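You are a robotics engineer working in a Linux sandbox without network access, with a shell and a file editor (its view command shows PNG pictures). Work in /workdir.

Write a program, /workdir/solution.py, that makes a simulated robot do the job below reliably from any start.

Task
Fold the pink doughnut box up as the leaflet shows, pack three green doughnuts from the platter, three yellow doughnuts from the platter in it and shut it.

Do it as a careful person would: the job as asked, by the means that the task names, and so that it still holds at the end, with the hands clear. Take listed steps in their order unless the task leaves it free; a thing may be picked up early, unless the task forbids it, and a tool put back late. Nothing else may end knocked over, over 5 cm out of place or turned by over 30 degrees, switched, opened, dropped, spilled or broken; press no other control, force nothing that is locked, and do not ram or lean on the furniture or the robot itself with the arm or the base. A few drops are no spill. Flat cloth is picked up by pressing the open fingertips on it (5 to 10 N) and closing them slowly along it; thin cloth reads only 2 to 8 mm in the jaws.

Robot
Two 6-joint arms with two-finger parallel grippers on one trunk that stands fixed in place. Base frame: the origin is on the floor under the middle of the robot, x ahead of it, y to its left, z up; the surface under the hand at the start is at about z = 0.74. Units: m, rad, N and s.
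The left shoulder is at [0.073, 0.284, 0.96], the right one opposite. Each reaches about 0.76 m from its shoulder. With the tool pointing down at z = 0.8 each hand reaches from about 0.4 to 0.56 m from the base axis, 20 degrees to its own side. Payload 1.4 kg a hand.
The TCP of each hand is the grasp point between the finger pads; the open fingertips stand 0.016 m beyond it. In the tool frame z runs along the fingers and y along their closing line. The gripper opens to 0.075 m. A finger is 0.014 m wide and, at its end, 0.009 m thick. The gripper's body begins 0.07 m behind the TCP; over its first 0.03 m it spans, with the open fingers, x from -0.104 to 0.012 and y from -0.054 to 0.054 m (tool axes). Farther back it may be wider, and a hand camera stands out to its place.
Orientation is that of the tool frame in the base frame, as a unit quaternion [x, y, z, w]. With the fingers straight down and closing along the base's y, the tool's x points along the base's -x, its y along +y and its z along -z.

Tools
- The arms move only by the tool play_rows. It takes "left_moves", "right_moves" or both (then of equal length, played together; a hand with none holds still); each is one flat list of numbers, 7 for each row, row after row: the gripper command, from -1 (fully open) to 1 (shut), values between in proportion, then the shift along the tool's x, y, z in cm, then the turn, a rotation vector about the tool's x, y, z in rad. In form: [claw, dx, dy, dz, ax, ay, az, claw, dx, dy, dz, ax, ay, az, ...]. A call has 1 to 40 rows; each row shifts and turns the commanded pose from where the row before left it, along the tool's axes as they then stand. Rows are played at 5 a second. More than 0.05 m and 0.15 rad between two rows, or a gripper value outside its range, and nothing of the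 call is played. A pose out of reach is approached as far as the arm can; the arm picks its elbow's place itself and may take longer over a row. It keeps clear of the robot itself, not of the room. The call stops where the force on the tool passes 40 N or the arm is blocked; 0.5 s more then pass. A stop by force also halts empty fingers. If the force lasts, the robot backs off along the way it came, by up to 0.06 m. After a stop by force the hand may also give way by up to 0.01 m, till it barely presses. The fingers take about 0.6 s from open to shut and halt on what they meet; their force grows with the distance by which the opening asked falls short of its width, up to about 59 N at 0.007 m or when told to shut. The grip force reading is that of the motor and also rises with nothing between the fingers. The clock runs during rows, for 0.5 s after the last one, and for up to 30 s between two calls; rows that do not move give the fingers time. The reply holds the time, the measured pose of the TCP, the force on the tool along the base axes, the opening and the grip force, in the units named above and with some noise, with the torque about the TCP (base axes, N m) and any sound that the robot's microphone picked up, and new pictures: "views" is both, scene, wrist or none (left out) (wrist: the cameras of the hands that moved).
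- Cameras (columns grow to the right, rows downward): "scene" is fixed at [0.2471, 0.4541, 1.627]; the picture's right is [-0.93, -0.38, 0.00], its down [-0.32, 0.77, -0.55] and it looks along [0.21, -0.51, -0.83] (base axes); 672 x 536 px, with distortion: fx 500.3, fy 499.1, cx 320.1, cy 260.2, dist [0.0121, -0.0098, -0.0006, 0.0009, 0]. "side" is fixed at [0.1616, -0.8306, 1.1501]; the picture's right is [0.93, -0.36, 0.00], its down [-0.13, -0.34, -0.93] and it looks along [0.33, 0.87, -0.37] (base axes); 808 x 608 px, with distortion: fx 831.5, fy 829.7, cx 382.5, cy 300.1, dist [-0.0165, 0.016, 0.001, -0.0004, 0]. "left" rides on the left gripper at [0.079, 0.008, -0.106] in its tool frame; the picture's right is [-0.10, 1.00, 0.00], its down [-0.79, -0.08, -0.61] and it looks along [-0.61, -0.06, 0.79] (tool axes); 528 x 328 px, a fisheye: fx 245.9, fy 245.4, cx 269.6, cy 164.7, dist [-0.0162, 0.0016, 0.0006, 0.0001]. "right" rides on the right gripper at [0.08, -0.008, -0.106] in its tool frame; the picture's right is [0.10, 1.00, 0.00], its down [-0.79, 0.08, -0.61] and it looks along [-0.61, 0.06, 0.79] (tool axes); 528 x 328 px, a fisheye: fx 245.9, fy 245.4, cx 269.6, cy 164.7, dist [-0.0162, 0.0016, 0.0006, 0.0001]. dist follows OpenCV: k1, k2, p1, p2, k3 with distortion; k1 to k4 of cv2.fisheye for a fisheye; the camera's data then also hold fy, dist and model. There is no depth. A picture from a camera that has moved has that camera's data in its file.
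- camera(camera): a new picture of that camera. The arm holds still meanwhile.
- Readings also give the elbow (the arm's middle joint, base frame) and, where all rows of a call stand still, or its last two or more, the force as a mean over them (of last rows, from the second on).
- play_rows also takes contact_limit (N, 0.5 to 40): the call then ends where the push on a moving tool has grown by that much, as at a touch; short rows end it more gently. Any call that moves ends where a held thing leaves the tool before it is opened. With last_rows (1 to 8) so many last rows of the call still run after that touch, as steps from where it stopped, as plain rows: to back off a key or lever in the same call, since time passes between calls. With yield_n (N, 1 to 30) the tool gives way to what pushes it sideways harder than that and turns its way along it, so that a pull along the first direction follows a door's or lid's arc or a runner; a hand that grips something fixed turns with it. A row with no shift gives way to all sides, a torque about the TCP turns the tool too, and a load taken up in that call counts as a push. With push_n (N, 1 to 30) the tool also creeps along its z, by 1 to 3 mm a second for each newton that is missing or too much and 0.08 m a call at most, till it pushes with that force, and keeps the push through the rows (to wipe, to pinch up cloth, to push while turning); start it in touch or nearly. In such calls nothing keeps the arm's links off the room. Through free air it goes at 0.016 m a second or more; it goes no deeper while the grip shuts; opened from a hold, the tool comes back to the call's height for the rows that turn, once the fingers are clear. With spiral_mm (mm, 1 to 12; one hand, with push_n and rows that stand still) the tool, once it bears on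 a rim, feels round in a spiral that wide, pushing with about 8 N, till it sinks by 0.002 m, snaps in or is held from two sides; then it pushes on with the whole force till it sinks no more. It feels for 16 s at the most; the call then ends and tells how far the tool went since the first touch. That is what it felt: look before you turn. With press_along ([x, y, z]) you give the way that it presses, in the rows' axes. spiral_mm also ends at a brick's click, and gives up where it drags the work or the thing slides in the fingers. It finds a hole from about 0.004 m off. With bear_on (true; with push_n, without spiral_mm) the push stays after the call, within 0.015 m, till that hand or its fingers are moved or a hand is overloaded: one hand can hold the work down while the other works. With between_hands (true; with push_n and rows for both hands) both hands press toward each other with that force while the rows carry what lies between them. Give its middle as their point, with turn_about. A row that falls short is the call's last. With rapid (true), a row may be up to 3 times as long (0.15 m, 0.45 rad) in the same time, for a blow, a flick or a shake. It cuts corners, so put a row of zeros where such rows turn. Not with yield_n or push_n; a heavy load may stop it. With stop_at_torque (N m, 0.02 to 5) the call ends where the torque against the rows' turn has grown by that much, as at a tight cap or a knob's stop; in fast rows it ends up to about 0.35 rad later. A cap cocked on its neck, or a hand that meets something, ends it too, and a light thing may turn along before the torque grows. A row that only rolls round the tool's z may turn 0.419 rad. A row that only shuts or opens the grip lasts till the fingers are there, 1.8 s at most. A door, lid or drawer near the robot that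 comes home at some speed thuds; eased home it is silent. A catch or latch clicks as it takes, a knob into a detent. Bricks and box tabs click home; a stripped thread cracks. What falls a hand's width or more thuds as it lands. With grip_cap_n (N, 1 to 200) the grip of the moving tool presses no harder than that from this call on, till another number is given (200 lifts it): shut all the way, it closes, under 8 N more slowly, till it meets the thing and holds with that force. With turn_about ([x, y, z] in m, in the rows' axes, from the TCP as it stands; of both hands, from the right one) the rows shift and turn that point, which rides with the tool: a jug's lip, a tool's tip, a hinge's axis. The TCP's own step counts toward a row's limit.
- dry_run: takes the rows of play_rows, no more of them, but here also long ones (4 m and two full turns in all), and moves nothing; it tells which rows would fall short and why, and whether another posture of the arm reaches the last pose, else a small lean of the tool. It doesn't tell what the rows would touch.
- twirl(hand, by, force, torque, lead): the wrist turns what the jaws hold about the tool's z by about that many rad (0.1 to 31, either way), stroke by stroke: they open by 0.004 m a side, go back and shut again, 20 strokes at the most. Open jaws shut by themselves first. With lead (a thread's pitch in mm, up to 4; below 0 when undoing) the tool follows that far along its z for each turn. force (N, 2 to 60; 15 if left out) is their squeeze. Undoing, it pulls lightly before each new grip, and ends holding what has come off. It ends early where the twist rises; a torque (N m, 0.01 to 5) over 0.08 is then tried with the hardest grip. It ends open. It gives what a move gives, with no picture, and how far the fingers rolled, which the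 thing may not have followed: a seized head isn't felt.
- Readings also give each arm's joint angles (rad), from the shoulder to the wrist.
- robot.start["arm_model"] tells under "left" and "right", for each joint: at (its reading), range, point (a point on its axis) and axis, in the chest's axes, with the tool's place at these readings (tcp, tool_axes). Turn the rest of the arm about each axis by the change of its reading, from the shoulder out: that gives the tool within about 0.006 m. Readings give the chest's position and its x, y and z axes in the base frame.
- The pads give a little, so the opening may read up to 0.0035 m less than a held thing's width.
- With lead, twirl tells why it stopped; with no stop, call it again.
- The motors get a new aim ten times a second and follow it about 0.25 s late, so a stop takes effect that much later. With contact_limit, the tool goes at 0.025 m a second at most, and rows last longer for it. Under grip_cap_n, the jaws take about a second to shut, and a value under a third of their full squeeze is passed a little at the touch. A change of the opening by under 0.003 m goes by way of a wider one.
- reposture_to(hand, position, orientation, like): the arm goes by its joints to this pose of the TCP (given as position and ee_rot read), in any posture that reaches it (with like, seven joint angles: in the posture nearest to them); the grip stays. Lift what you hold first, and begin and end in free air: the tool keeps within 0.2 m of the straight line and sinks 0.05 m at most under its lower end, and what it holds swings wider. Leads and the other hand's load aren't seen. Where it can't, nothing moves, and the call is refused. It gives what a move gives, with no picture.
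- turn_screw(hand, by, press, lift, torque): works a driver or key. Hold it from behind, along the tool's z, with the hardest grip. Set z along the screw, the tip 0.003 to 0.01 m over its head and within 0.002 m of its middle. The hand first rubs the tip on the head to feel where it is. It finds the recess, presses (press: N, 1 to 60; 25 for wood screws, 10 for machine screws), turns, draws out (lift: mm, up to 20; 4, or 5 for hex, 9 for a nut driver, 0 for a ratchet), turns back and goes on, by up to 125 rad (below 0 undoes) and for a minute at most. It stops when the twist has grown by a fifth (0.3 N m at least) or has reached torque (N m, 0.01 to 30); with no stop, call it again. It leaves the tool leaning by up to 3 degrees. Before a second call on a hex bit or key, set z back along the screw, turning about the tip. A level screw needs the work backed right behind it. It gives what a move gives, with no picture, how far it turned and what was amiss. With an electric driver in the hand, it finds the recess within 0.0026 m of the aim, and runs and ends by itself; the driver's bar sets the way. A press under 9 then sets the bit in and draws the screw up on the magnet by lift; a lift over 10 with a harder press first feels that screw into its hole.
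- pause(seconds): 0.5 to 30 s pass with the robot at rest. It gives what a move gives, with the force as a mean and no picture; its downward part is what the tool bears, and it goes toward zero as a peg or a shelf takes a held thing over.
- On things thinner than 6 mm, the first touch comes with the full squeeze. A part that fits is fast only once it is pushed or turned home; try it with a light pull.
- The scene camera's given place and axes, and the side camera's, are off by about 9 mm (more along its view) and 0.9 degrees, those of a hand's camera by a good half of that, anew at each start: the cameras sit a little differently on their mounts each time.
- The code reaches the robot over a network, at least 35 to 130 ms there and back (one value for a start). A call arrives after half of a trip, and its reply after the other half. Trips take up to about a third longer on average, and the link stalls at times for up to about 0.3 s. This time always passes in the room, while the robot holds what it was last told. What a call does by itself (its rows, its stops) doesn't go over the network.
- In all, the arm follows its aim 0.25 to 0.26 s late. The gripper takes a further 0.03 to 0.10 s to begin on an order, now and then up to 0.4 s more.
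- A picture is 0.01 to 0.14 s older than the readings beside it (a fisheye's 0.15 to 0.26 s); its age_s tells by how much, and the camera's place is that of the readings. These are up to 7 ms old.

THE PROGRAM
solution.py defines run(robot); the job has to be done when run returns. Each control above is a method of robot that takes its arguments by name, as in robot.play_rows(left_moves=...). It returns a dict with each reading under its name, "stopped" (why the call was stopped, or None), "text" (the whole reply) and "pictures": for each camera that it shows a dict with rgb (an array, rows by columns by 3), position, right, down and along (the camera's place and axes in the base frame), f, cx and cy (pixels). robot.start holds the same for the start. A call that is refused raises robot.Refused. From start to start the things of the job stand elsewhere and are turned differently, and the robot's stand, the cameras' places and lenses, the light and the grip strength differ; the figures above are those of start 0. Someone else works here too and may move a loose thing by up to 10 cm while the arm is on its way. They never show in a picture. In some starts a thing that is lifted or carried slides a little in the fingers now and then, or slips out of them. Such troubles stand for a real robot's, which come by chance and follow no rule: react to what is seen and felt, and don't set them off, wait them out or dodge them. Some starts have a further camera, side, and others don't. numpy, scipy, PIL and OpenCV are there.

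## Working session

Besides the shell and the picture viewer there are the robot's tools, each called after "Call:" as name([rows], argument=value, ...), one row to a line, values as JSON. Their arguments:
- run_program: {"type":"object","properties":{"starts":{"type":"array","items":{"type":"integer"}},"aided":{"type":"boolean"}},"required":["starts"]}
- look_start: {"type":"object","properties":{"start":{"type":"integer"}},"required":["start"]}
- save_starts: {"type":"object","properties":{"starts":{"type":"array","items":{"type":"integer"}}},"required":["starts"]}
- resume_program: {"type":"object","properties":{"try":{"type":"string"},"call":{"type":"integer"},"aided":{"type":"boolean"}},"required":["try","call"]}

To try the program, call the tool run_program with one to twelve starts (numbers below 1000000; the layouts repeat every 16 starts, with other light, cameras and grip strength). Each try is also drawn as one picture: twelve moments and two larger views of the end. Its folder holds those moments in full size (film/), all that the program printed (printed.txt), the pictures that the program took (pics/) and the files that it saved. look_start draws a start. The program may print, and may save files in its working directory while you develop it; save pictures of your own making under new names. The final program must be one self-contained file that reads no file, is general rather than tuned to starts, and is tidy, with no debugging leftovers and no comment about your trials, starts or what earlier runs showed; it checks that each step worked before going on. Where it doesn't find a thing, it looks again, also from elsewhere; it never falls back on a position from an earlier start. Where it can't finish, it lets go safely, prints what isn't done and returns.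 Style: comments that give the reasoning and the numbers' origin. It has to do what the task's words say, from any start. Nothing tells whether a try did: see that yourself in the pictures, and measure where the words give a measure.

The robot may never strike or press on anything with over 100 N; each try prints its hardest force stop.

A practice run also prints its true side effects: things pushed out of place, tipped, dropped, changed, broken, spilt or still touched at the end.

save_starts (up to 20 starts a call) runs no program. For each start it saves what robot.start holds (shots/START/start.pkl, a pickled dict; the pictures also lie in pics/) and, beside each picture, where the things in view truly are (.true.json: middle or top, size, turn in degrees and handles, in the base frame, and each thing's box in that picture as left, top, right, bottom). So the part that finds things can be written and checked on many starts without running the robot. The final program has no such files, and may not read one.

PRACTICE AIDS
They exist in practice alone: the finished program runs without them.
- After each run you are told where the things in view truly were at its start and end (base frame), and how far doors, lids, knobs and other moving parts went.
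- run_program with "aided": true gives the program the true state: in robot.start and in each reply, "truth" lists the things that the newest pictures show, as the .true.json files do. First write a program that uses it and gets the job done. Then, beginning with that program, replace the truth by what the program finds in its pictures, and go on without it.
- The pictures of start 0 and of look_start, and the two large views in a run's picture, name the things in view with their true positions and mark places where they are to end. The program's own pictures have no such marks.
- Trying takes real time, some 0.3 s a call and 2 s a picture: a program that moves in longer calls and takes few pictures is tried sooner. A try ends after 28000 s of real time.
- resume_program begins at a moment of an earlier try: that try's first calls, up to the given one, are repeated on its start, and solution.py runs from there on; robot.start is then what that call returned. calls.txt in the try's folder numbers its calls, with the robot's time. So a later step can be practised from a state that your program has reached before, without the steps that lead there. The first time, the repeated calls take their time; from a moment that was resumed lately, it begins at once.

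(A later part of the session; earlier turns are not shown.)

Call:
run_program(starts=[224,181,184,200,217,255,257,261], aided=true)

```text
start 224: the program ran to its end; ended at 1290 s after 329 calls; force stops 0; side effects: none; picture: runs/093_start224/film.png
truly, at the start (base frame, m): pink doughnut box middle [0.498, 0.026, 0.741], turned -1.0 degrees; green doughnut middle [0.426, -0.252, 0.755], turned 73.0 degrees; pink doughnut box inside top [0.498, 0.027, 0.743], turned -1.0 degrees; green doughnut middle [0.478, -0.349, 0.755], turned -74.0 degrees; green doughnut middle [0.576, -0.296, 0.755], turned -3.0 degrees; yellow doughnut middle [0.553, -0.371, 0.755], turned 68.0 degrees; yellow doughnut middle [0.501, -0.274, 0.755], turned -145.0 degrees; yellow doughnut middle [0.404, -0.326, 0.755], turned 144.0 degrees; pink doughnut box left side middle [0.364, 0.027, 0.741], turned to 0.0 degrees (shut 90.0, open 0.0); pink doughnut box left front ear middle [0.363, -0.08, 0.741], turned to -0.0 degrees (shut 90.0, open 0.0); pink doughnut box left back ear middle [0.365, 0.133, 0.741], turned to 0.0 degrees (shut 90.0, open 0.0); platter middle [0.49, -0.311, 0.746], turned -107.0 degrees; pink doughnut box front wall middle [0.497, -0.081, 0.741], turned to -0.0 degrees (shut 90.0, open 0.0); pink doughnut box wall top middle [0.496, -0.108, 0.741], turned to -0.0 degrees (shut 90.0, open 0.0); pink doughnut box inner wall middle [0.496, -0.136, 0.741], turned to -0.0 degrees (shut 90.0, open 0.0); pink doughnut box back wall middle [0.499, 0.132, 0.741], turned to -0.0 degrees (shut 90.0, open 0.0)
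truly, at the end (base frame, m): pink doughnut box middle [0.42, 0.088, 0.741], turned 2.0 degrees; green doughnut middle [0.484, 0.123, 0.754], turned -2.0 degrees; pink doughnut box inside top [0.42, 0.09, 0.743], turned 2.0 degrees; green doughnut middle [0.355, 0.055, 0.754], turned -72.0 degrees; green doughnut middle [0.416, 0.12, 0.754], turned 46.0 degrees; yellow doughnut middle [0.351, 0.117, 0.754], turned -70.0 degrees; yellow doughnut middle [0.481, 0.063, 0.754], turned -30.0 degrees; yellow doughnut middle [0.411, 0.06, 0.754], turned -111.0 degrees; platter middle [0.49, -0.311, 0.746], turned -107.0 degrees; pink doughnut box left back ear middle [0.335, 0.164, 0.766], turned to 89.6 degrees (shut 90.0, open 0.0); pink doughnut box left front ear middle [0.343, 0.007, 0.766], turned to 89.6 degrees (shut 90.0, open 0.0); purple t-shirt middle [0.475, -0.623, 0.77]; washing basket middle [0.47, -0.615, 0.762], turned -90.0 degrees; pink doughnut box back wall middle [0.417, 0.17, 0.766], turned to 89.8 degrees (shut 90.0, open 0.0); pink doughnut box wall top middle [0.423, 0.01, 0.791], turned to 81.7 degrees (shut 90.0, open 0.0); pink doughnut box front wall middle [0.423, 0.007, 0.766], turned to 89.5 degrees (shut 90.0, open 0.0)
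truly, parts that move: pink doughnut box left side turns from 90 (shut) to 0 (open) degrees: 0 at the start, 0 to 149.9 on the way, 89.6 at the end; pink doughnut box left front ear turns from 90 (shut) to 0 (open) degrees: -0 at the start, -35.8 to 144.1 on the way, 89.6 at the end; pink doughnut box left back ear turns from 90 (shut) to 0 (open) degrees: 0 at the start, -36.3 to 145.1 on the way, 89.6 at the end; pink doughnut box front wall turns from 90 (shut) to 0 (open) degrees: -0 at the start, -0 to 90.9 on the way, 89.5 at the end; pink doughnut box wall top turns from 90 (shut) to 0 (open) degrees: -0 at the start, -0 to 98.5 on the way, 81.7 at the end; pink doughnut box inner wall turns from 90 (shut) to 0 (open) degrees: -0 at the start, -0 to 110.4 on the way, 97.4 at the end; pink doughnut box back wall turns from 90 (shut) to 0 (open) degrees: -0 at the start, -1.6 to 90.5 on the way, 89.8 at the end; pink doughnut box left lid wing turns from 90 (shut) to 0 (open) degrees: 0 at the start, 0 to 144.7 on the way, 87.9 at the end
ALL DONE

start 181: the program ran to its end; ended at 1202 s after 308 calls; force stops 1, the hardest at 40 N; side effects: none; picture: runs/093_start181/film.png
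truly, at the start (base frame, m): pink doughnut box middle [0.394, 0.25, 0.741], turned -16.0 degrees; green doughnut middle [0.322, -0.103, 0.755], turned -179.0 degrees; pink doughnut box inside top [0.395, 0.252, 0.743], turned -16.0 degrees; green doughnut middle [0.429, -0.077, 0.755], turned -32.0 degrees; green doughnut middle [0.347, -0.21, 0.755], turned -108.0 degrees; yellow doughnut middle [0.388, -0.143, 0.755], turned 110.0 degrees; yellow doughnut middle [0.281, -0.169, 0.755], turned -37.0 degrees; yellow doughnut middle [0.363, -0.036, 0.755], turned 39.0 degrees; platter middle [0.355, -0.123, 0.746], turned 148.0 degrees; pink doughnut box wall top middle [0.357, 0.121, 0.741], turned to -0.0 degrees (shut 90.0, open 0.0); pink doughnut box inner wall middle [0.349, 0.095, 0.741], turned to -0.0 degrees (shut 90.0, open 0.0); pink doughnut box front wall middle [0.365, 0.148, 0.741], turned to -0.0 degrees (shut 90.0, open 0.0); pink doughnut box left front ear middle [0.236, 0.184, 0.741], turned to -0.0 degrees (shut 90.0, open 0.0); pink doughnut box left side middle [0.266, 0.287, 0.741], turned to 0.0 degrees (shut 90.0, open 0.0); pink doughnut box right front ear middle [0.493, 0.11, 0.741], turned to -0.0 degrees (shut 90.0, open 0.0); pink doughnut box right side middle [0.523, 0.213, 0.741], turned to 0.0 degrees (shut 90.0, open 0.0)
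truly, at the end (base frame, m): pink doughnut box middle [0.385, 0.135, 0.741], turned 2.0 degrees; green doughnut middle [0.323, 0.175, 0.754], turned -7.0 degrees; pink doughnut box inside top [0.385, 0.137, 0.743], turned 2.0 degrees; green doughnut middle [0.324, 0.107, 0.754], turned -147.0 degrees; green doughnut middle [0.379, 0.109, 0.754], turned -166.0 degrees; yellow doughnut middle [0.445, 0.172, 0.754], turned 138.0 degrees; yellow doughnut middle [0.446, 0.111, 0.754], turned 38.0 degrees; yellow doughnut middle [0.389, 0.172, 0.754], turned -125.0 degrees; purple t-shirt middle [0.375, -0.523, 0.77]; washing basket middle [0.37, -0.515, 0.762], turned -90.0 degrees; platter middle [0.353, -0.123, 0.746], turned 148.0 degrees; pink doughnut box left back ear middle [0.301, 0.211, 0.766], turned to 89.6 degrees (shut 90.0, open 0.0); pink doughnut box back wall middle [0.382, 0.217, 0.766], turned to 90.0 degrees (shut 90.0, open 0.0); pink doughnut box right back ear middle [0.464, 0.216, 0.766], turned to 89.6 degrees (shut 90.0, open 0.0); pink doughnut box left lid wing middle [0.28, 0.134, 0.768], turned to 87.9 degrees (shut 90.0, open 0.0); pink doughnut box lid middle [0.385, 0.14, 0.787], turned to 92.4 degrees (shut 90.0, open 0.0)
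truly, parts that move: pink doughnut box wall top turns from 90 (shut) to 0 (open) degrees: -0 at the start, -0 to 97.3 on the way, 80.1 at the end; pink doughnut box inner wall turns from 90 (shut) to 0 (open) degrees: -0 at the start, -0 to 110.3 on the way, 99 at the end; pink doughnut box front wall turns from 90 (shut) to 0 (open) degrees: -0 at the start, -0 to 91 on the way, 89.5 at the end; pink doughnut box left front ear turns from 90 (shut) to 0 (open) degrees: -0 at the start, -31.6 to 141.8 on the way, 89.6 at the end; pink doughnut box left side turns from 90 (shut) to 0 (open) degrees: 0 at the start, 0 to 149 on the way, 88.7 at the end; pink doughnut box right front ear turns from 90 (shut) to 0 (open) degrees: -0 at the start, -42.3 to 138.2 on the way, 89.6 at the end; pink doughnut box right side turns from 90 (shut) to 0 (open) degrees: 0 at the start, 0 to 151.5 on the way, 88.7 at the end; pink doughnut box left back ear turns from 90 (shut) to 0 (open) degrees: 0 at the start, -32.2 to 145.4 on the way, 89.6 at the end
ALL DONE

start 184: the program ran to its end; ended at 1337 s after 340 calls; force stops 1, the hardest at 40 N; side effects: none; picture: runs/093_start184/film.png
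truly, at the start (base frame, m): pink doughnut box middle [0.456, 0.349, 0.741], turned 4.0 degrees; green doughnut middle [0.322, 0.01, 0.755], turned 119.0 degrees; pink doughnut box inside top [0.456, 0.351, 0.743], turned 4.0 degrees; green doughnut middle [0.361, -0.141, 0.755], turned -165.0 degrees; green doughnut middle [0.417, -0.046, 0.755], turned 48.0 degrees; yellow doughnut middle [0.437, -0.121, 0.755], turned -94.0 degrees; yellow doughnut middle [0.397, 0.03, 0.755], turned -170.0 degrees; yellow doughnut middle [0.342, -0.066, 0.755], turned -23.0 degrees; pink doughnut box left front ear middle [0.33, 0.234, 0.741], turned to -0.0 degrees (shut 90.0, open 0.0); platter middle [0.379, -0.056, 0.746], turned 15.0 degrees; pink doughnut box wall top middle [0.464, 0.215, 0.741], turned to -0.0 degrees (shut 90.0, open 0.0); pink doughnut box left side middle [0.323, 0.341, 0.741], turned to 0.0 degrees (shut 90.0, open 0.0); pink doughnut box front wall middle [0.463, 0.243, 0.741], turned to -0.0 degrees (shut 90.0, open 0.0); pink doughnut box inner wall middle [0.466, 0.188, 0.741], turned to -0.0 degrees (shut 90.0, open 0.0); pink doughnut box left back ear middle [0.317, 0.447, 0.741], turned to 0.0 degrees (shut 90.0, open 0.0); pink doughnut box right front ear middle [0.596, 0.25, 0.741], turned to -0.0 degrees (shut 90.0, open 0.0)
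truly, at the end (base frame, m): pink doughnut box middle [0.378, 0.199, 0.741], turned -2.0 degrees; green doughnut middle [0.434, 0.17, 0.754], turned 178.0 degrees; pink doughnut box inside top [0.378, 0.2, 0.743], turned -2.0 degrees; green doughnut middle [0.31, 0.168, 0.754], turned 94.0 degrees; green doughnut middle [0.377, 0.177, 0.754], turned 60.0 degrees; yellow doughnut middle [0.442, 0.237, 0.754], turned -38.0 degrees; yellow doughnut middle [0.32, 0.23, 0.754], turned 159.0 degrees; yellow doughnut middle [0.381, 0.239, 0.754], turned 7.0 degrees; purple t-shirt middle [0.425, -0.423, 0.77]; washing basket middle [0.42, -0.415, 0.762], turned -90.0 degrees; pink doughnut box left back ear middle [0.299, 0.279, 0.766], turned to 89.6 degrees (shut 90.0, open 0.0); pink doughnut box back wall middle [0.38, 0.28, 0.766], turned to 89.9 degrees (shut 90.0, open 0.0); pink doughnut box left lid wing middle [0.273, 0.204, 0.769], turned to 87.8 degrees (shut 90.0, open 0.0); pink doughnut box left side middle [0.269, 0.202, 0.766], turned to 89.5 degrees (shut 90.0, open 0.0); pink doughnut box lid middle [0.378, 0.204, 0.788], turned to 92.1 degrees (shut 90.0, open 0.0); pink doughnut box right back ear middle [0.462, 0.274, 0.766], turned to 89.6 degrees (shut 90.0, open 0.0)
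truly, parts that move: pink doughnut box left front ear turns from 90 (shut) to 0 (open) degrees: -0 at the start, -31.7 to 143.1 on the way, 89.6 at the end; pink doughnut box wall top turns from 90 (shut) to 0 (open) degrees: -0 at the start, -0 to 97.7 on the way, 82 at the end; pink doughnut box left side turns from 90 (shut) to 0 (open) degrees: 0 at the start, 0 to 149 on the way, 89.5 at the end; pink doughnut box front wall turns from 90 (shut) to 0 (open) degrees: -0 at the start, -0 to 90.7 on the way, 89.5 at the end; pink doughnut box inner wall turns from 90 (shut) to 0 (open) degrees: -0 at the start, -0 to 109.8 on the way, 97.1 at the end; pink doughnut box left back ear turns from 90 (shut) to 0 (open) degrees: 0 at the start, -32.2 to 143.2 on the way, 89.6 at the end; pink doughnut box right front ear turns from 90 (shut) to 0 (open) degrees: -0 at the start, -42.6 to 136.4 on the way, 89.6 at the end; pink doughnut box right side turns from 90 (shut) to 0 (open) degrees: 0 at the start, 0 to 151.6 on the way, 89.1 at the end
ALL DONE

start 200: the program ran to its end; ended at 1342 s after 338 calls; force stops 1, the hardest at 40 N; side effects: none; picture: runs/093_start200/film.png
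truly, at the start (base frame, m): pink doughnut box middle [0.456, 0.35, 0.741], turned 4.0 degrees; green doughnut middle [0.322, 0.01, 0.755], turned 119.0 degrees; pink doughnut box inside top [0.456, 0.351, 0.743], turned 4.0 degrees; green doughnut middle [0.362, -0.141, 0.755], turned -165.0 degrees; green doughnut middle [0.417, -0.046, 0.755], turned 48.0 degrees; yellow doughnut middle [0.437, -0.121, 0.755], turned -94.0 degrees; yellow doughnut middle [0.397, 0.03, 0.755], turned -170.0 degrees; yellow doughnut middle [0.342, -0.066, 0.755], turned -23.0 degrees; purple t-shirt middle [0.425, -0.423, 0.77]; washing basket middle [0.42, -0.415, 0.762], turned -90.0 degrees; pink doughnut box left front ear middle [0.329, 0.234, 0.741], turned to -0.0 degrees (shut 90.0, open 0.0); pink doughnut box left side middle [0.323, 0.341, 0.741], turned to 0.0 degrees (shut 90.0, open 0.0); pink doughnut box front wall middle [0.463, 0.243, 0.741], turned to -0.0 degrees (shut 90.0, open 0.0); pink doughnut box wall top middle [0.464, 0.216, 0.741], turned to -0.0 degrees (shut 90.0, open 0.0); pink doughnut box inner wall middle [0.466, 0.188, 0.741], turned to -0.0 degrees (shut 90.0, open 0.0); pink doughnut box left back ear middle [0.316, 0.447, 0.741], turned to 0.0 degrees (shut 90.0, open 0.0)
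truly, at the end (base frame, m): pink doughnut box middle [0.391, 0.186, 0.741], turned 1.0 degrees; green doughnut middle [0.451, 0.161, 0.754], turned 179.0 degrees; pink doughnut box inside top [0.391, 0.188, 0.743], turned 1.0 degrees; green doughnut middle [0.322, 0.153, 0.754], turned 124.0 degrees; green doughnut middle [0.39, 0.163, 0.754], turned -150.0 degrees; yellow doughnut middle [0.449, 0.228, 0.754], turned -32.0 degrees; yellow doughnut middle [0.33, 0.217, 0.754], turned 159.0 degrees; yellow doughnut middle [0.39, 0.227, 0.754], turned 142.0 degrees; purple t-shirt middle [0.425, -0.423, 0.77]; washing basket middle [0.42, -0.415, 0.762], turned -90.0 degrees; pink doughnut box left back ear middle [0.308, 0.264, 0.766], turned to 89.9 degrees (shut 90.0, open 0.0); pink doughnut box back wall middle [0.39, 0.268, 0.766], turned to 90.4 degrees (shut 90.0, open 0.0); pink doughnut box left lid wing middle [0.286, 0.187, 0.768], turned to 87.9 degrees (shut 90.0, open 0.0); pink doughnut box right back ear middle [0.472, 0.265, 0.766], turned to 89.9 degrees (shut 90.0, open 0.0); pink doughnut box left side middle [0.282, 0.185, 0.766], turned to 89.5 degrees (shut 90.0, open 0.0); pink doughnut box lid middle [0.391, 0.191, 0.787], turned to 92.0 degrees (shut 90.0, open 0.0)
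truly, parts that move: pink doughnut box left front ear turns from 90 (shut) to 0 (open) degrees: -0 at the start, -31.3 to 137.2 on the way, 89.6 at the end; pink doughnut box left side turns from 90 (shut) to 0 (open) degrees: 0 at the start, 0 to 148.9 on the way, 89.5 at the end; pink doughnut box front wall turns from 90 (shut) to 0 (open) degrees: -0 at the start, -0 to 91.3 on the way, 89.5 at the end; pink doughnut box wall top turns from 90 (shut) to 0 (open) degrees: -0 at the start, -0 to 97.6 on the way, 79.6 at the end; pink doughnut box inner wall turns from 90 (shut) to 0 (open) degrees: -0 at the start, -0 to 110.2 on the way, 99.4 at the end; pink doughnut box left back ear turns from 90 (shut) to 0 (open) degrees: 0 at the start, -31.9 to 142.9 on the way, 89.9 at the end; pink doughnut box right front ear turns from 90 (shut) to 0 (open) degrees: -0 at the start, -43.5 to 135.4 on the way, 89.6 at the end; pink doughnut box right side turns from 90 (shut) to 0 (open) degrees: 0 at the start, 0 to 151.9 on the way, 88.7 at the end
ALL DONE

start 217: the program ran to its end; ended at 1153 s after 296 calls; force stops 0; side effects: none; picture: runs/093_start217/film.png
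truly, at the start (base frame, m): pink doughnut box middle [0.399, 0.183, 0.741], turned 3.0 degrees; green doughnut middle [0.341, -0.255, 0.755], turned -73.0 degrees; pink doughnut box inside top [0.399, 0.184, 0.743], turned 3.0 degrees; green doughnut middle [0.288, -0.158, 0.755], turned 74.0 degrees; green doughnut middle [0.437, -0.201, 0.755], turned -2.0 degrees; yellow doughnut middle [0.266, -0.233, 0.755], turned 145.0 degrees; yellow doughnut middle [0.416, -0.276, 0.755], turned 69.0 degrees; yellow doughnut middle [0.363, -0.18, 0.755], turned -144.0 degrees; platter middle [0.352, -0.217, 0.746], turned -106.0 degrees; pink doughnut box left front ear middle [0.27, 0.069, 0.741], turned to -0.0 degrees (shut 90.0, open 0.0); pink doughnut box wall top middle [0.405, 0.049, 0.741], turned to -0.0 degrees (shut 90.0, open 0.0); pink doughnut box inner wall middle [0.406, 0.021, 0.741], turned to -0.0 degrees (shut 90.0, open 0.0); pink doughnut box front wall middle [0.404, 0.076, 0.741], turned to -0.0 degrees (shut 90.0, open 0.0); pink doughnut box left side middle [0.265, 0.176, 0.741], turned to 0.0 degrees (shut 90.0, open 0.0); pink doughnut box left back ear middle [0.26, 0.282, 0.741], turned to 0.0 degrees (shut 90.0, open 0.0); pink doughnut box right front ear middle [0.537, 0.081, 0.741], turned to -0.0 degrees (shut 90.0, open 0.0)
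truly, at the end (base frame, m): pink doughnut box middle [0.388, 0.141, 0.741], turned -1.0 degrees; green doughnut middle [0.449, 0.169, 0.754], turned 102.0 degrees; pink doughnut box inside top [0.388, 0.143, 0.743], turned -1.0 degrees; green doughnut middle [0.319, 0.109, 0.754], turned 63.0 degrees; green doughnut middle [0.378, 0.116, 0.754], turned -180.0 degrees; yellow doughnut middle [0.327, 0.174, 0.754], turned 57.0 degrees; yellow doughnut middle [0.446, 0.108, 0.754], turned -178.0 degrees; yellow doughnut middle [0.389, 0.177, 0.754], turned 40.0 degrees; platter middle [0.351, -0.218, 0.746], turned -106.0 degrees; purple t-shirt middle [0.375, -0.523, 0.77]; washing basket middle [0.37, -0.515, 0.762], turned -90.0 degrees; pink doughnut box left back ear middle [0.308, 0.221, 0.766], turned to 89.6 degrees (shut 90.0, open 0.0); pink doughnut box back wall middle [0.39, 0.223, 0.766], turned to 90.0 degrees (shut 90.0, open 0.0); pink doughnut box right back ear middle [0.471, 0.218, 0.766], turned to 89.6 degrees (shut 90.0, open 0.0); pink doughnut box left lid wing middle [0.283, 0.146, 0.768], turned to 87.9 degrees (shut 90.0, open 0.0); pink doughnut box left side middle [0.279, 0.143, 0.766], turned to 89.5 degrees (shut 90.0, open 0.0)
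truly, parts that move: pink doughnut box left front ear turns from 90 (shut) to 0 (open) degrees: -0 at the start, -30 to 145.3 on the way, 89.6 at the end; pink doughnut box wall top turns from 90 (shut) to 0 (open) degrees: -0 at the start, -0 to 97.5 on the way, 81.1 at the end; pink doughnut box inner wall turns from 90 (shut) to 0 (open) degrees: -0 at the start, -0 to 108.1 on the way, 97.9 at the end; pink doughnut box front wall turns from 90 (shut) to 0 (open) degrees: -0 at the start, -0 to 90.7 on the way, 89.5 at the end; pink doughnut box left side turns from 90 (shut) to 0 (open) degrees: 0 at the start, 0 to 148.6 on the way, 89.5 at the end; pink doughnut box left back ear turns from 90 (shut) to 0 (open) degrees: 0 at the start, -30.5 to 143.7 on the way, 89.6 at the end; pink doughnut box right front ear turns from 90 (shut) to 0 (open) degrees: -0 at the start, -41.9 to 138.2 on the way, 89.6 at the end; pink doughnut box left lid wing turns from 90 (shut) to 0 (open) degrees: 0 at the start, 0 to 143.3 on the way, 87.9 at the end
ALL DONE

start 255: the program ran to its end; ended at 1309 s after 339 calls; force stops 0; side effects: none; picture: runs/093_start255/film.png
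truly, at the start (base frame, m): pink doughnut box middle [0.499, 0.125, 0.741], turned -4.0 degrees; green doughnut middle [0.407, -0.294, 0.755], turned 163.0 degrees; pink doughnut box inside top [0.5, 0.127, 0.743], turned -4.0 degrees; green doughnut middle [0.452, -0.144, 0.755], turned 88.0 degrees; green doughnut middle [0.504, -0.241, 0.755], turned 16.0 degrees; yellow doughnut middle [0.482, -0.316, 0.755], turned -125.0 degrees; yellow doughnut middle [0.43, -0.219, 0.755], turned -55.0 degrees; yellow doughnut middle [0.527, -0.166, 0.755], turned 158.0 degrees; pink doughnut box left front ear middle [0.359, 0.027, 0.741], turned to -0.0 degrees (shut 90.0, open 0.0); pink doughnut box left side middle [0.366, 0.135, 0.741], turned to 0.0 degrees (shut 90.0, open 0.0); platter middle [0.467, -0.23, 0.746], turned -17.0 degrees; pink doughnut box left back ear middle [0.374, 0.24, 0.741], turned to 0.0 degrees (shut 90.0, open 0.0); pink doughnut box front wall middle [0.492, 0.019, 0.741], turned to -0.0 degrees (shut 90.0, open 0.0); pink doughnut box wall top middle [0.49, -0.009, 0.741], turned to -0.0 degrees (shut 90.0, open 0.0); pink doughnut box inner wall middle [0.488, -0.036, 0.741], turned to -0.0 degrees (shut 90.0, open 0.0); pink doughnut box back wall middle [0.507, 0.231, 0.741], turned to -0.0 degrees (shut 90.0, open 0.0)
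truly, at the end (base frame, m): pink doughnut box middle [0.414, 0.085, 0.741], turned -2.0 degrees; green doughnut middle [0.339, 0.115, 0.754], turned 21.0 degrees; pink doughnut box inside top [0.414, 0.087, 0.743], turned -2.0 degrees; green doughnut middle [0.405, 0.126, 0.754], turned 143.0 degrees; green doughnut middle [0.348, 0.055, 0.754], turned -167.0 degrees; yellow doughnut middle [0.476, 0.117, 0.754], turned 160.0 degrees; yellow doughnut middle [0.474, 0.057, 0.754], turned -96.0 degrees; yellow doughnut middle [0.413, 0.059, 0.754], turned -26.0 degrees; platter middle [0.467, -0.23, 0.746], turned -17.0 degrees; purple t-shirt middle [0.475, -0.573, 0.77]; washing basket middle [0.47, -0.565, 0.762], turned -90.0 degrees; pink doughnut box left back ear middle [0.335, 0.166, 0.766], turned to 89.7 degrees (shut 90.0, open 0.0); pink doughnut box back wall middle [0.417, 0.167, 0.766], turned to 90.2 degrees (shut 90.0, open 0.0); pink doughnut box left front ear middle [0.332, 0.009, 0.766], turned to 89.6 degrees (shut 90.0, open 0.0); pink doughnut box wall top middle [0.412, 0.007, 0.791], turned to 81.8 degrees (shut 90.0, open 0.0); pink doughnut box front wall middle [0.412, 0.004, 0.766], turned to 89.5 degrees (shut 90.0, open 0.0)
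truly, parts that move: pink doughnut box left front ear turns from 90 (shut) to 0 (open) degrees: -0 at the start, -32.2 to 142.6 on the way, 89.6 at the end; pink doughnut box left side turns from 90 (shut) to 0 (open) degrees: 0 at the start, 0 to 149.1 on the way, 88.7 at the end; pink doughnut box left back ear turns from 90 (shut) to 0 (open) degrees: 0 at the start, -32.7 to 144.8 on the way, 89.7 at the end; pink doughnut box front wall turns from 90 (shut) to 0 (open) degrees: -0 at the start, -0 to 90.8 on the way, 89.5 at the end; pink doughnut box wall top turns from 90 (shut) to 0 (open) degrees: -0 at the start, -0 to 98.5 on the way, 81.8 at the end; pink doughnut box inner wall turns from 90 (shut) to 0 (open) degrees: -0 at the start, -0 to 101.5 on the way, 97.3 at the end; pink doughnut box back wall turns from 90 (shut) to 0 (open) degrees: -0 at the start, -1.6 to 90.5 on the way, 90.2 at the end; pink doughnut box left lid wing turns from 90 (shut) to 0 (open) degrees: 0 at the start, 0 to 143.6 on the way, 87.9 at the end
ALL DONE

start 257: the program ran to its end; ended at 1382 s after 351 calls; force stops 2, the hardest at 40 N; side effects: none; picture: runs/093_start257/film.png
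truly, at the start (base frame, m): pink doughnut box middle [0.381, 0.263, 0.741], turned -7.0 degrees; green doughnut middle [0.353, -0.08, 0.755], turned -164.0 degrees; pink doughnut box inside top [0.381, 0.265, 0.743], turned -7.0 degrees; green doughnut middle [0.428, 0.001, 0.755], turned 125.0 degrees; green doughnut middle [0.508, -0.074, 0.755], turned -88.0 degrees; yellow doughnut middle [0.35, -0.002, 0.755], turned -93.0 degrees; yellow doughnut middle [0.506, 0.004, 0.755], turned -17.0 degrees; yellow doughnut middle [0.43, -0.077, 0.755], turned 54.0 degrees; purple t-shirt middle [0.375, -0.423, 0.77]; washing basket middle [0.37, -0.415, 0.762], turned -90.0 degrees; pink doughnut box front wall middle [0.368, 0.157, 0.741], turned to -0.0 degrees (shut 90.0, open 0.0); pink doughnut box wall top middle [0.364, 0.13, 0.741], turned to -0.0 degrees (shut 90.0, open 0.0); pink doughnut box inner wall middle [0.36, 0.103, 0.741], turned to -0.0 degrees (shut 90.0, open 0.0); pink doughnut box left front ear middle [0.235, 0.173, 0.741], turned to -0.0 degrees (shut 90.0, open 0.0); pink doughnut box left side middle [0.249, 0.28, 0.741], turned to 0.0 degrees (shut 90.0, open 0.0); pink doughnut box right front ear middle [0.5, 0.139, 0.741], turned to -0.0 degrees (shut 90.0, open 0.0)
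truly, at the end (base frame, m): pink doughnut box middle [0.379, 0.087, 0.741], turned -1.0 degrees; green doughnut middle [0.322, 0.127, 0.754], turned 125.0 degrees; pink doughnut box inside top [0.379, 0.089, 0.743], turned -1.0 degrees; green doughnut middle [0.318, 0.066, 0.754], turned -168.0 degrees; green doughnut middle [0.381, 0.067, 0.754], turned -167.0 degrees; yellow doughnut middle [0.442, 0.124, 0.754], turned 58.0 degrees; yellow doughnut middle [0.44, 0.061, 0.754], turned -8.0 degrees; yellow doughnut middle [0.382, 0.126, 0.754], turned -154.0 degrees; pink doughnut box lid flap middle [0.381, 0.242, 0.928], turned to 75.2 degrees (shut 90.0, open 0.0); pink doughnut box lid middle [0.38, 0.232, 0.845], turned to 30.3 degrees (shut 90.0, open 0.0); pink doughnut box left lid wing middle [0.27, 0.217, 0.854], turned to 73.4 degrees (shut 90.0, open 0.0); pink doughnut box right lid wing middle [0.491, 0.215, 0.854], turned to 71.6 degrees (shut 90.0, open 0.0); purple t-shirt middle [0.375, -0.423, 0.77]; washing basket middle [0.37, -0.415, 0.762], turned -90.0 degrees; pink doughnut box back wall middle [0.38, 0.188, 0.757], turned to 39.8 degrees (shut 90.0, open 0.0); pink doughnut box left back ear middle [0.298, 0.169, 0.767], turned to 84.7 degrees (shut 90.0, open 0.0)
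truly, parts that move: pink doughnut box front wall turns from 90 (shut) to 0 (open) degrees: -0 at the start, -0 to 90.9 on the way, 89.5 at the end; pink doughnut box wall top turns from 90 (shut) to 0 (open) degrees: -0 at the start, -0 to 97.5 on the way, 83.6 at the end; pink doughnut box inner wall turns from 90 (shut) to 0 (open) degrees: -0 at the start, -0 to 107.3 on the way, 95.5 at the end; pink doughnut box left front ear turns from 90 (shut) to 0 (open) degrees: -0 at the start, -31.2 to 140 on the way, 89.9 at the end; pink doughnut box left side turns from 90 (shut) to 0 (open) degrees: 0 at the start, 0 to 148.9 on the way, 90.8 at the end; pink doughnut box right front ear turns from 90 (shut) to 0 (open) degrees: -0 at the start, -42.6 to 137.7 on the way, 89.9 at the end; pink doughnut box left back ear turns from 90 (shut) to 0 (open) degrees: 0 at the start, -31.7 to 143.3 on the way, 84.7 at the end; pink doughnut box back wall turns from 90 (shut) to 0 (open) degrees: -0 at the start, -1.5 to 39.8 on the way, 39.8 at the end
FAILED 9 Failed('the lid does not stay shut')

start 261: the program ran to its end; ended at 1099 s after 281 calls; force stops 0; side effects: none; picture: runs/093_start261/film.png
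truly, at the start (base frame, m): pink doughnut box middle [0.394, 0.25, 0.741], turned -16.0 degrees; green doughnut middle [0.322, -0.103, 0.755], turned -179.0 degrees; pink doughnut box inside top [0.395, 0.252, 0.743], turned -16.0 degrees; green doughnut middle [0.429, -0.077, 0.755], turned -32.0 degrees; green doughnut middle [0.347, -0.21, 0.755], turned -108.0 degrees; yellow doughnut middle [0.388, -0.143, 0.755], turned 110.0 degrees; yellow doughnut middle [0.281, -0.169, 0.755], turned -37.0 degrees; yellow doughnut middle [0.363, -0.036, 0.755], turned 39.0 degrees; pink doughnut box front wall middle [0.365, 0.148, 0.741], turned to -0.0 degrees (shut 90.0, open 0.0); pink doughnut box wall top middle [0.357, 0.121, 0.741], turned to -0.0 degrees (shut 90.0, open 0.0); pink doughnut box inner wall middle [0.349, 0.095, 0.741], turned to -0.0 degrees (shut 90.0, open 0.0); pink doughnut box left front ear middle [0.236, 0.184, 0.741], turned to -0.0 degrees (shut 90.0, open 0.0); pink doughnut box left side middle [0.266, 0.287, 0.741], turned to 0.0 degrees (shut 90.0, open 0.0); platter middle [0.355, -0.123, 0.746], turned 148.0 degrees; pink doughnut box right front ear middle [0.493, 0.11, 0.741], turned to -0.0 degrees (shut 90.0, open 0.0); pink doughnut box right side middle [0.523, 0.213, 0.741], turned to 0.0 degrees (shut 90.0, open 0.0)
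truly, at the end (base frame, m): pink doughnut box middle [0.393, 0.137, 0.741], turned -1.0 degrees; green doughnut middle [0.455, 0.175, 0.754], turned -77.0 degrees; pink doughnut box inside top [0.393, 0.139, 0.743], turned -1.0 degrees; green doughnut middle [0.322, 0.102, 0.754], turned -88.0 degrees; green doughnut middle [0.392, 0.172, 0.754], turned -107.0 degrees; yellow doughnut middle [0.326, 0.166, 0.754], turned 41.0 degrees; yellow doughnut middle [0.454, 0.113, 0.754], turned 35.0 degrees; yellow doughnut middle [0.391, 0.111, 0.754], turned 85.0 degrees; purple t-shirt middle [0.375, -0.523, 0.77]; washing basket middle [0.37, -0.515, 0.762], turned -90.0 degrees; platter middle [0.354, -0.125, 0.746], turned 148.0 degrees; pink doughnut box left back ear middle [0.312, 0.216, 0.766], turned to 89.6 degrees (shut 90.0, open 0.0); pink doughnut box back wall middle [0.393, 0.219, 0.766], turned to 90.0 degrees (shut 90.0, open 0.0); pink doughnut box right back ear middle [0.475, 0.215, 0.766], turned to 89.6 degrees (shut 90.0, open 0.0); pink doughnut box left lid wing middle [0.288, 0.141, 0.769], turned to 87.9 degrees (shut 90.0, open 0.0); pink doughnut box left side middle [0.284, 0.138, 0.766], turned to 89.5 degrees (shut 90.0, open 0.0)
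truly, parts that move: pink doughnut box front wall turns from 90 (shut) to 0 (open) degrees: -0 at the start, -0 to 90.7 on the way, 89.5 at the end; pink doughnut box wall top turns from 90 (shut) to 0 (open) degrees: -0 at the start, -0 to 96.9 on the way, 82.1 at the end; pink doughnut box inner wall turns from 90 (shut) to 0 (open) degrees: -0 at the start, -0 to 110 on the way, 97 at the end; pink doughnut box left front ear turns from 90 (shut) to 0 (open) degrees: -0 at the start, -32.7 to 145.5 on the way, 89.6 at the end; pink doughnut box left side turns from 90 (shut) to 0 (open) degrees: 0 at the start, 0 to 149.2 on the way, 89.5 at the end; pink doughnut box right front ear turns from 90 (shut) to 0 (open) degrees: -0 at the start, -41.6 to 137.5 on the way, 89.6 at the end; pink doughnut box right side turns from 90 (shut) to 0 (open) degrees: 0 at the start, 0 to 151.4 on the way, 88.8 at the end; pink doughnut box left back ear turns from 90 (shut) to 0 (open) degrees: 0 at the start, -33.2 to 144.9 on the way, 89.6 at the end
ALL DONE
```

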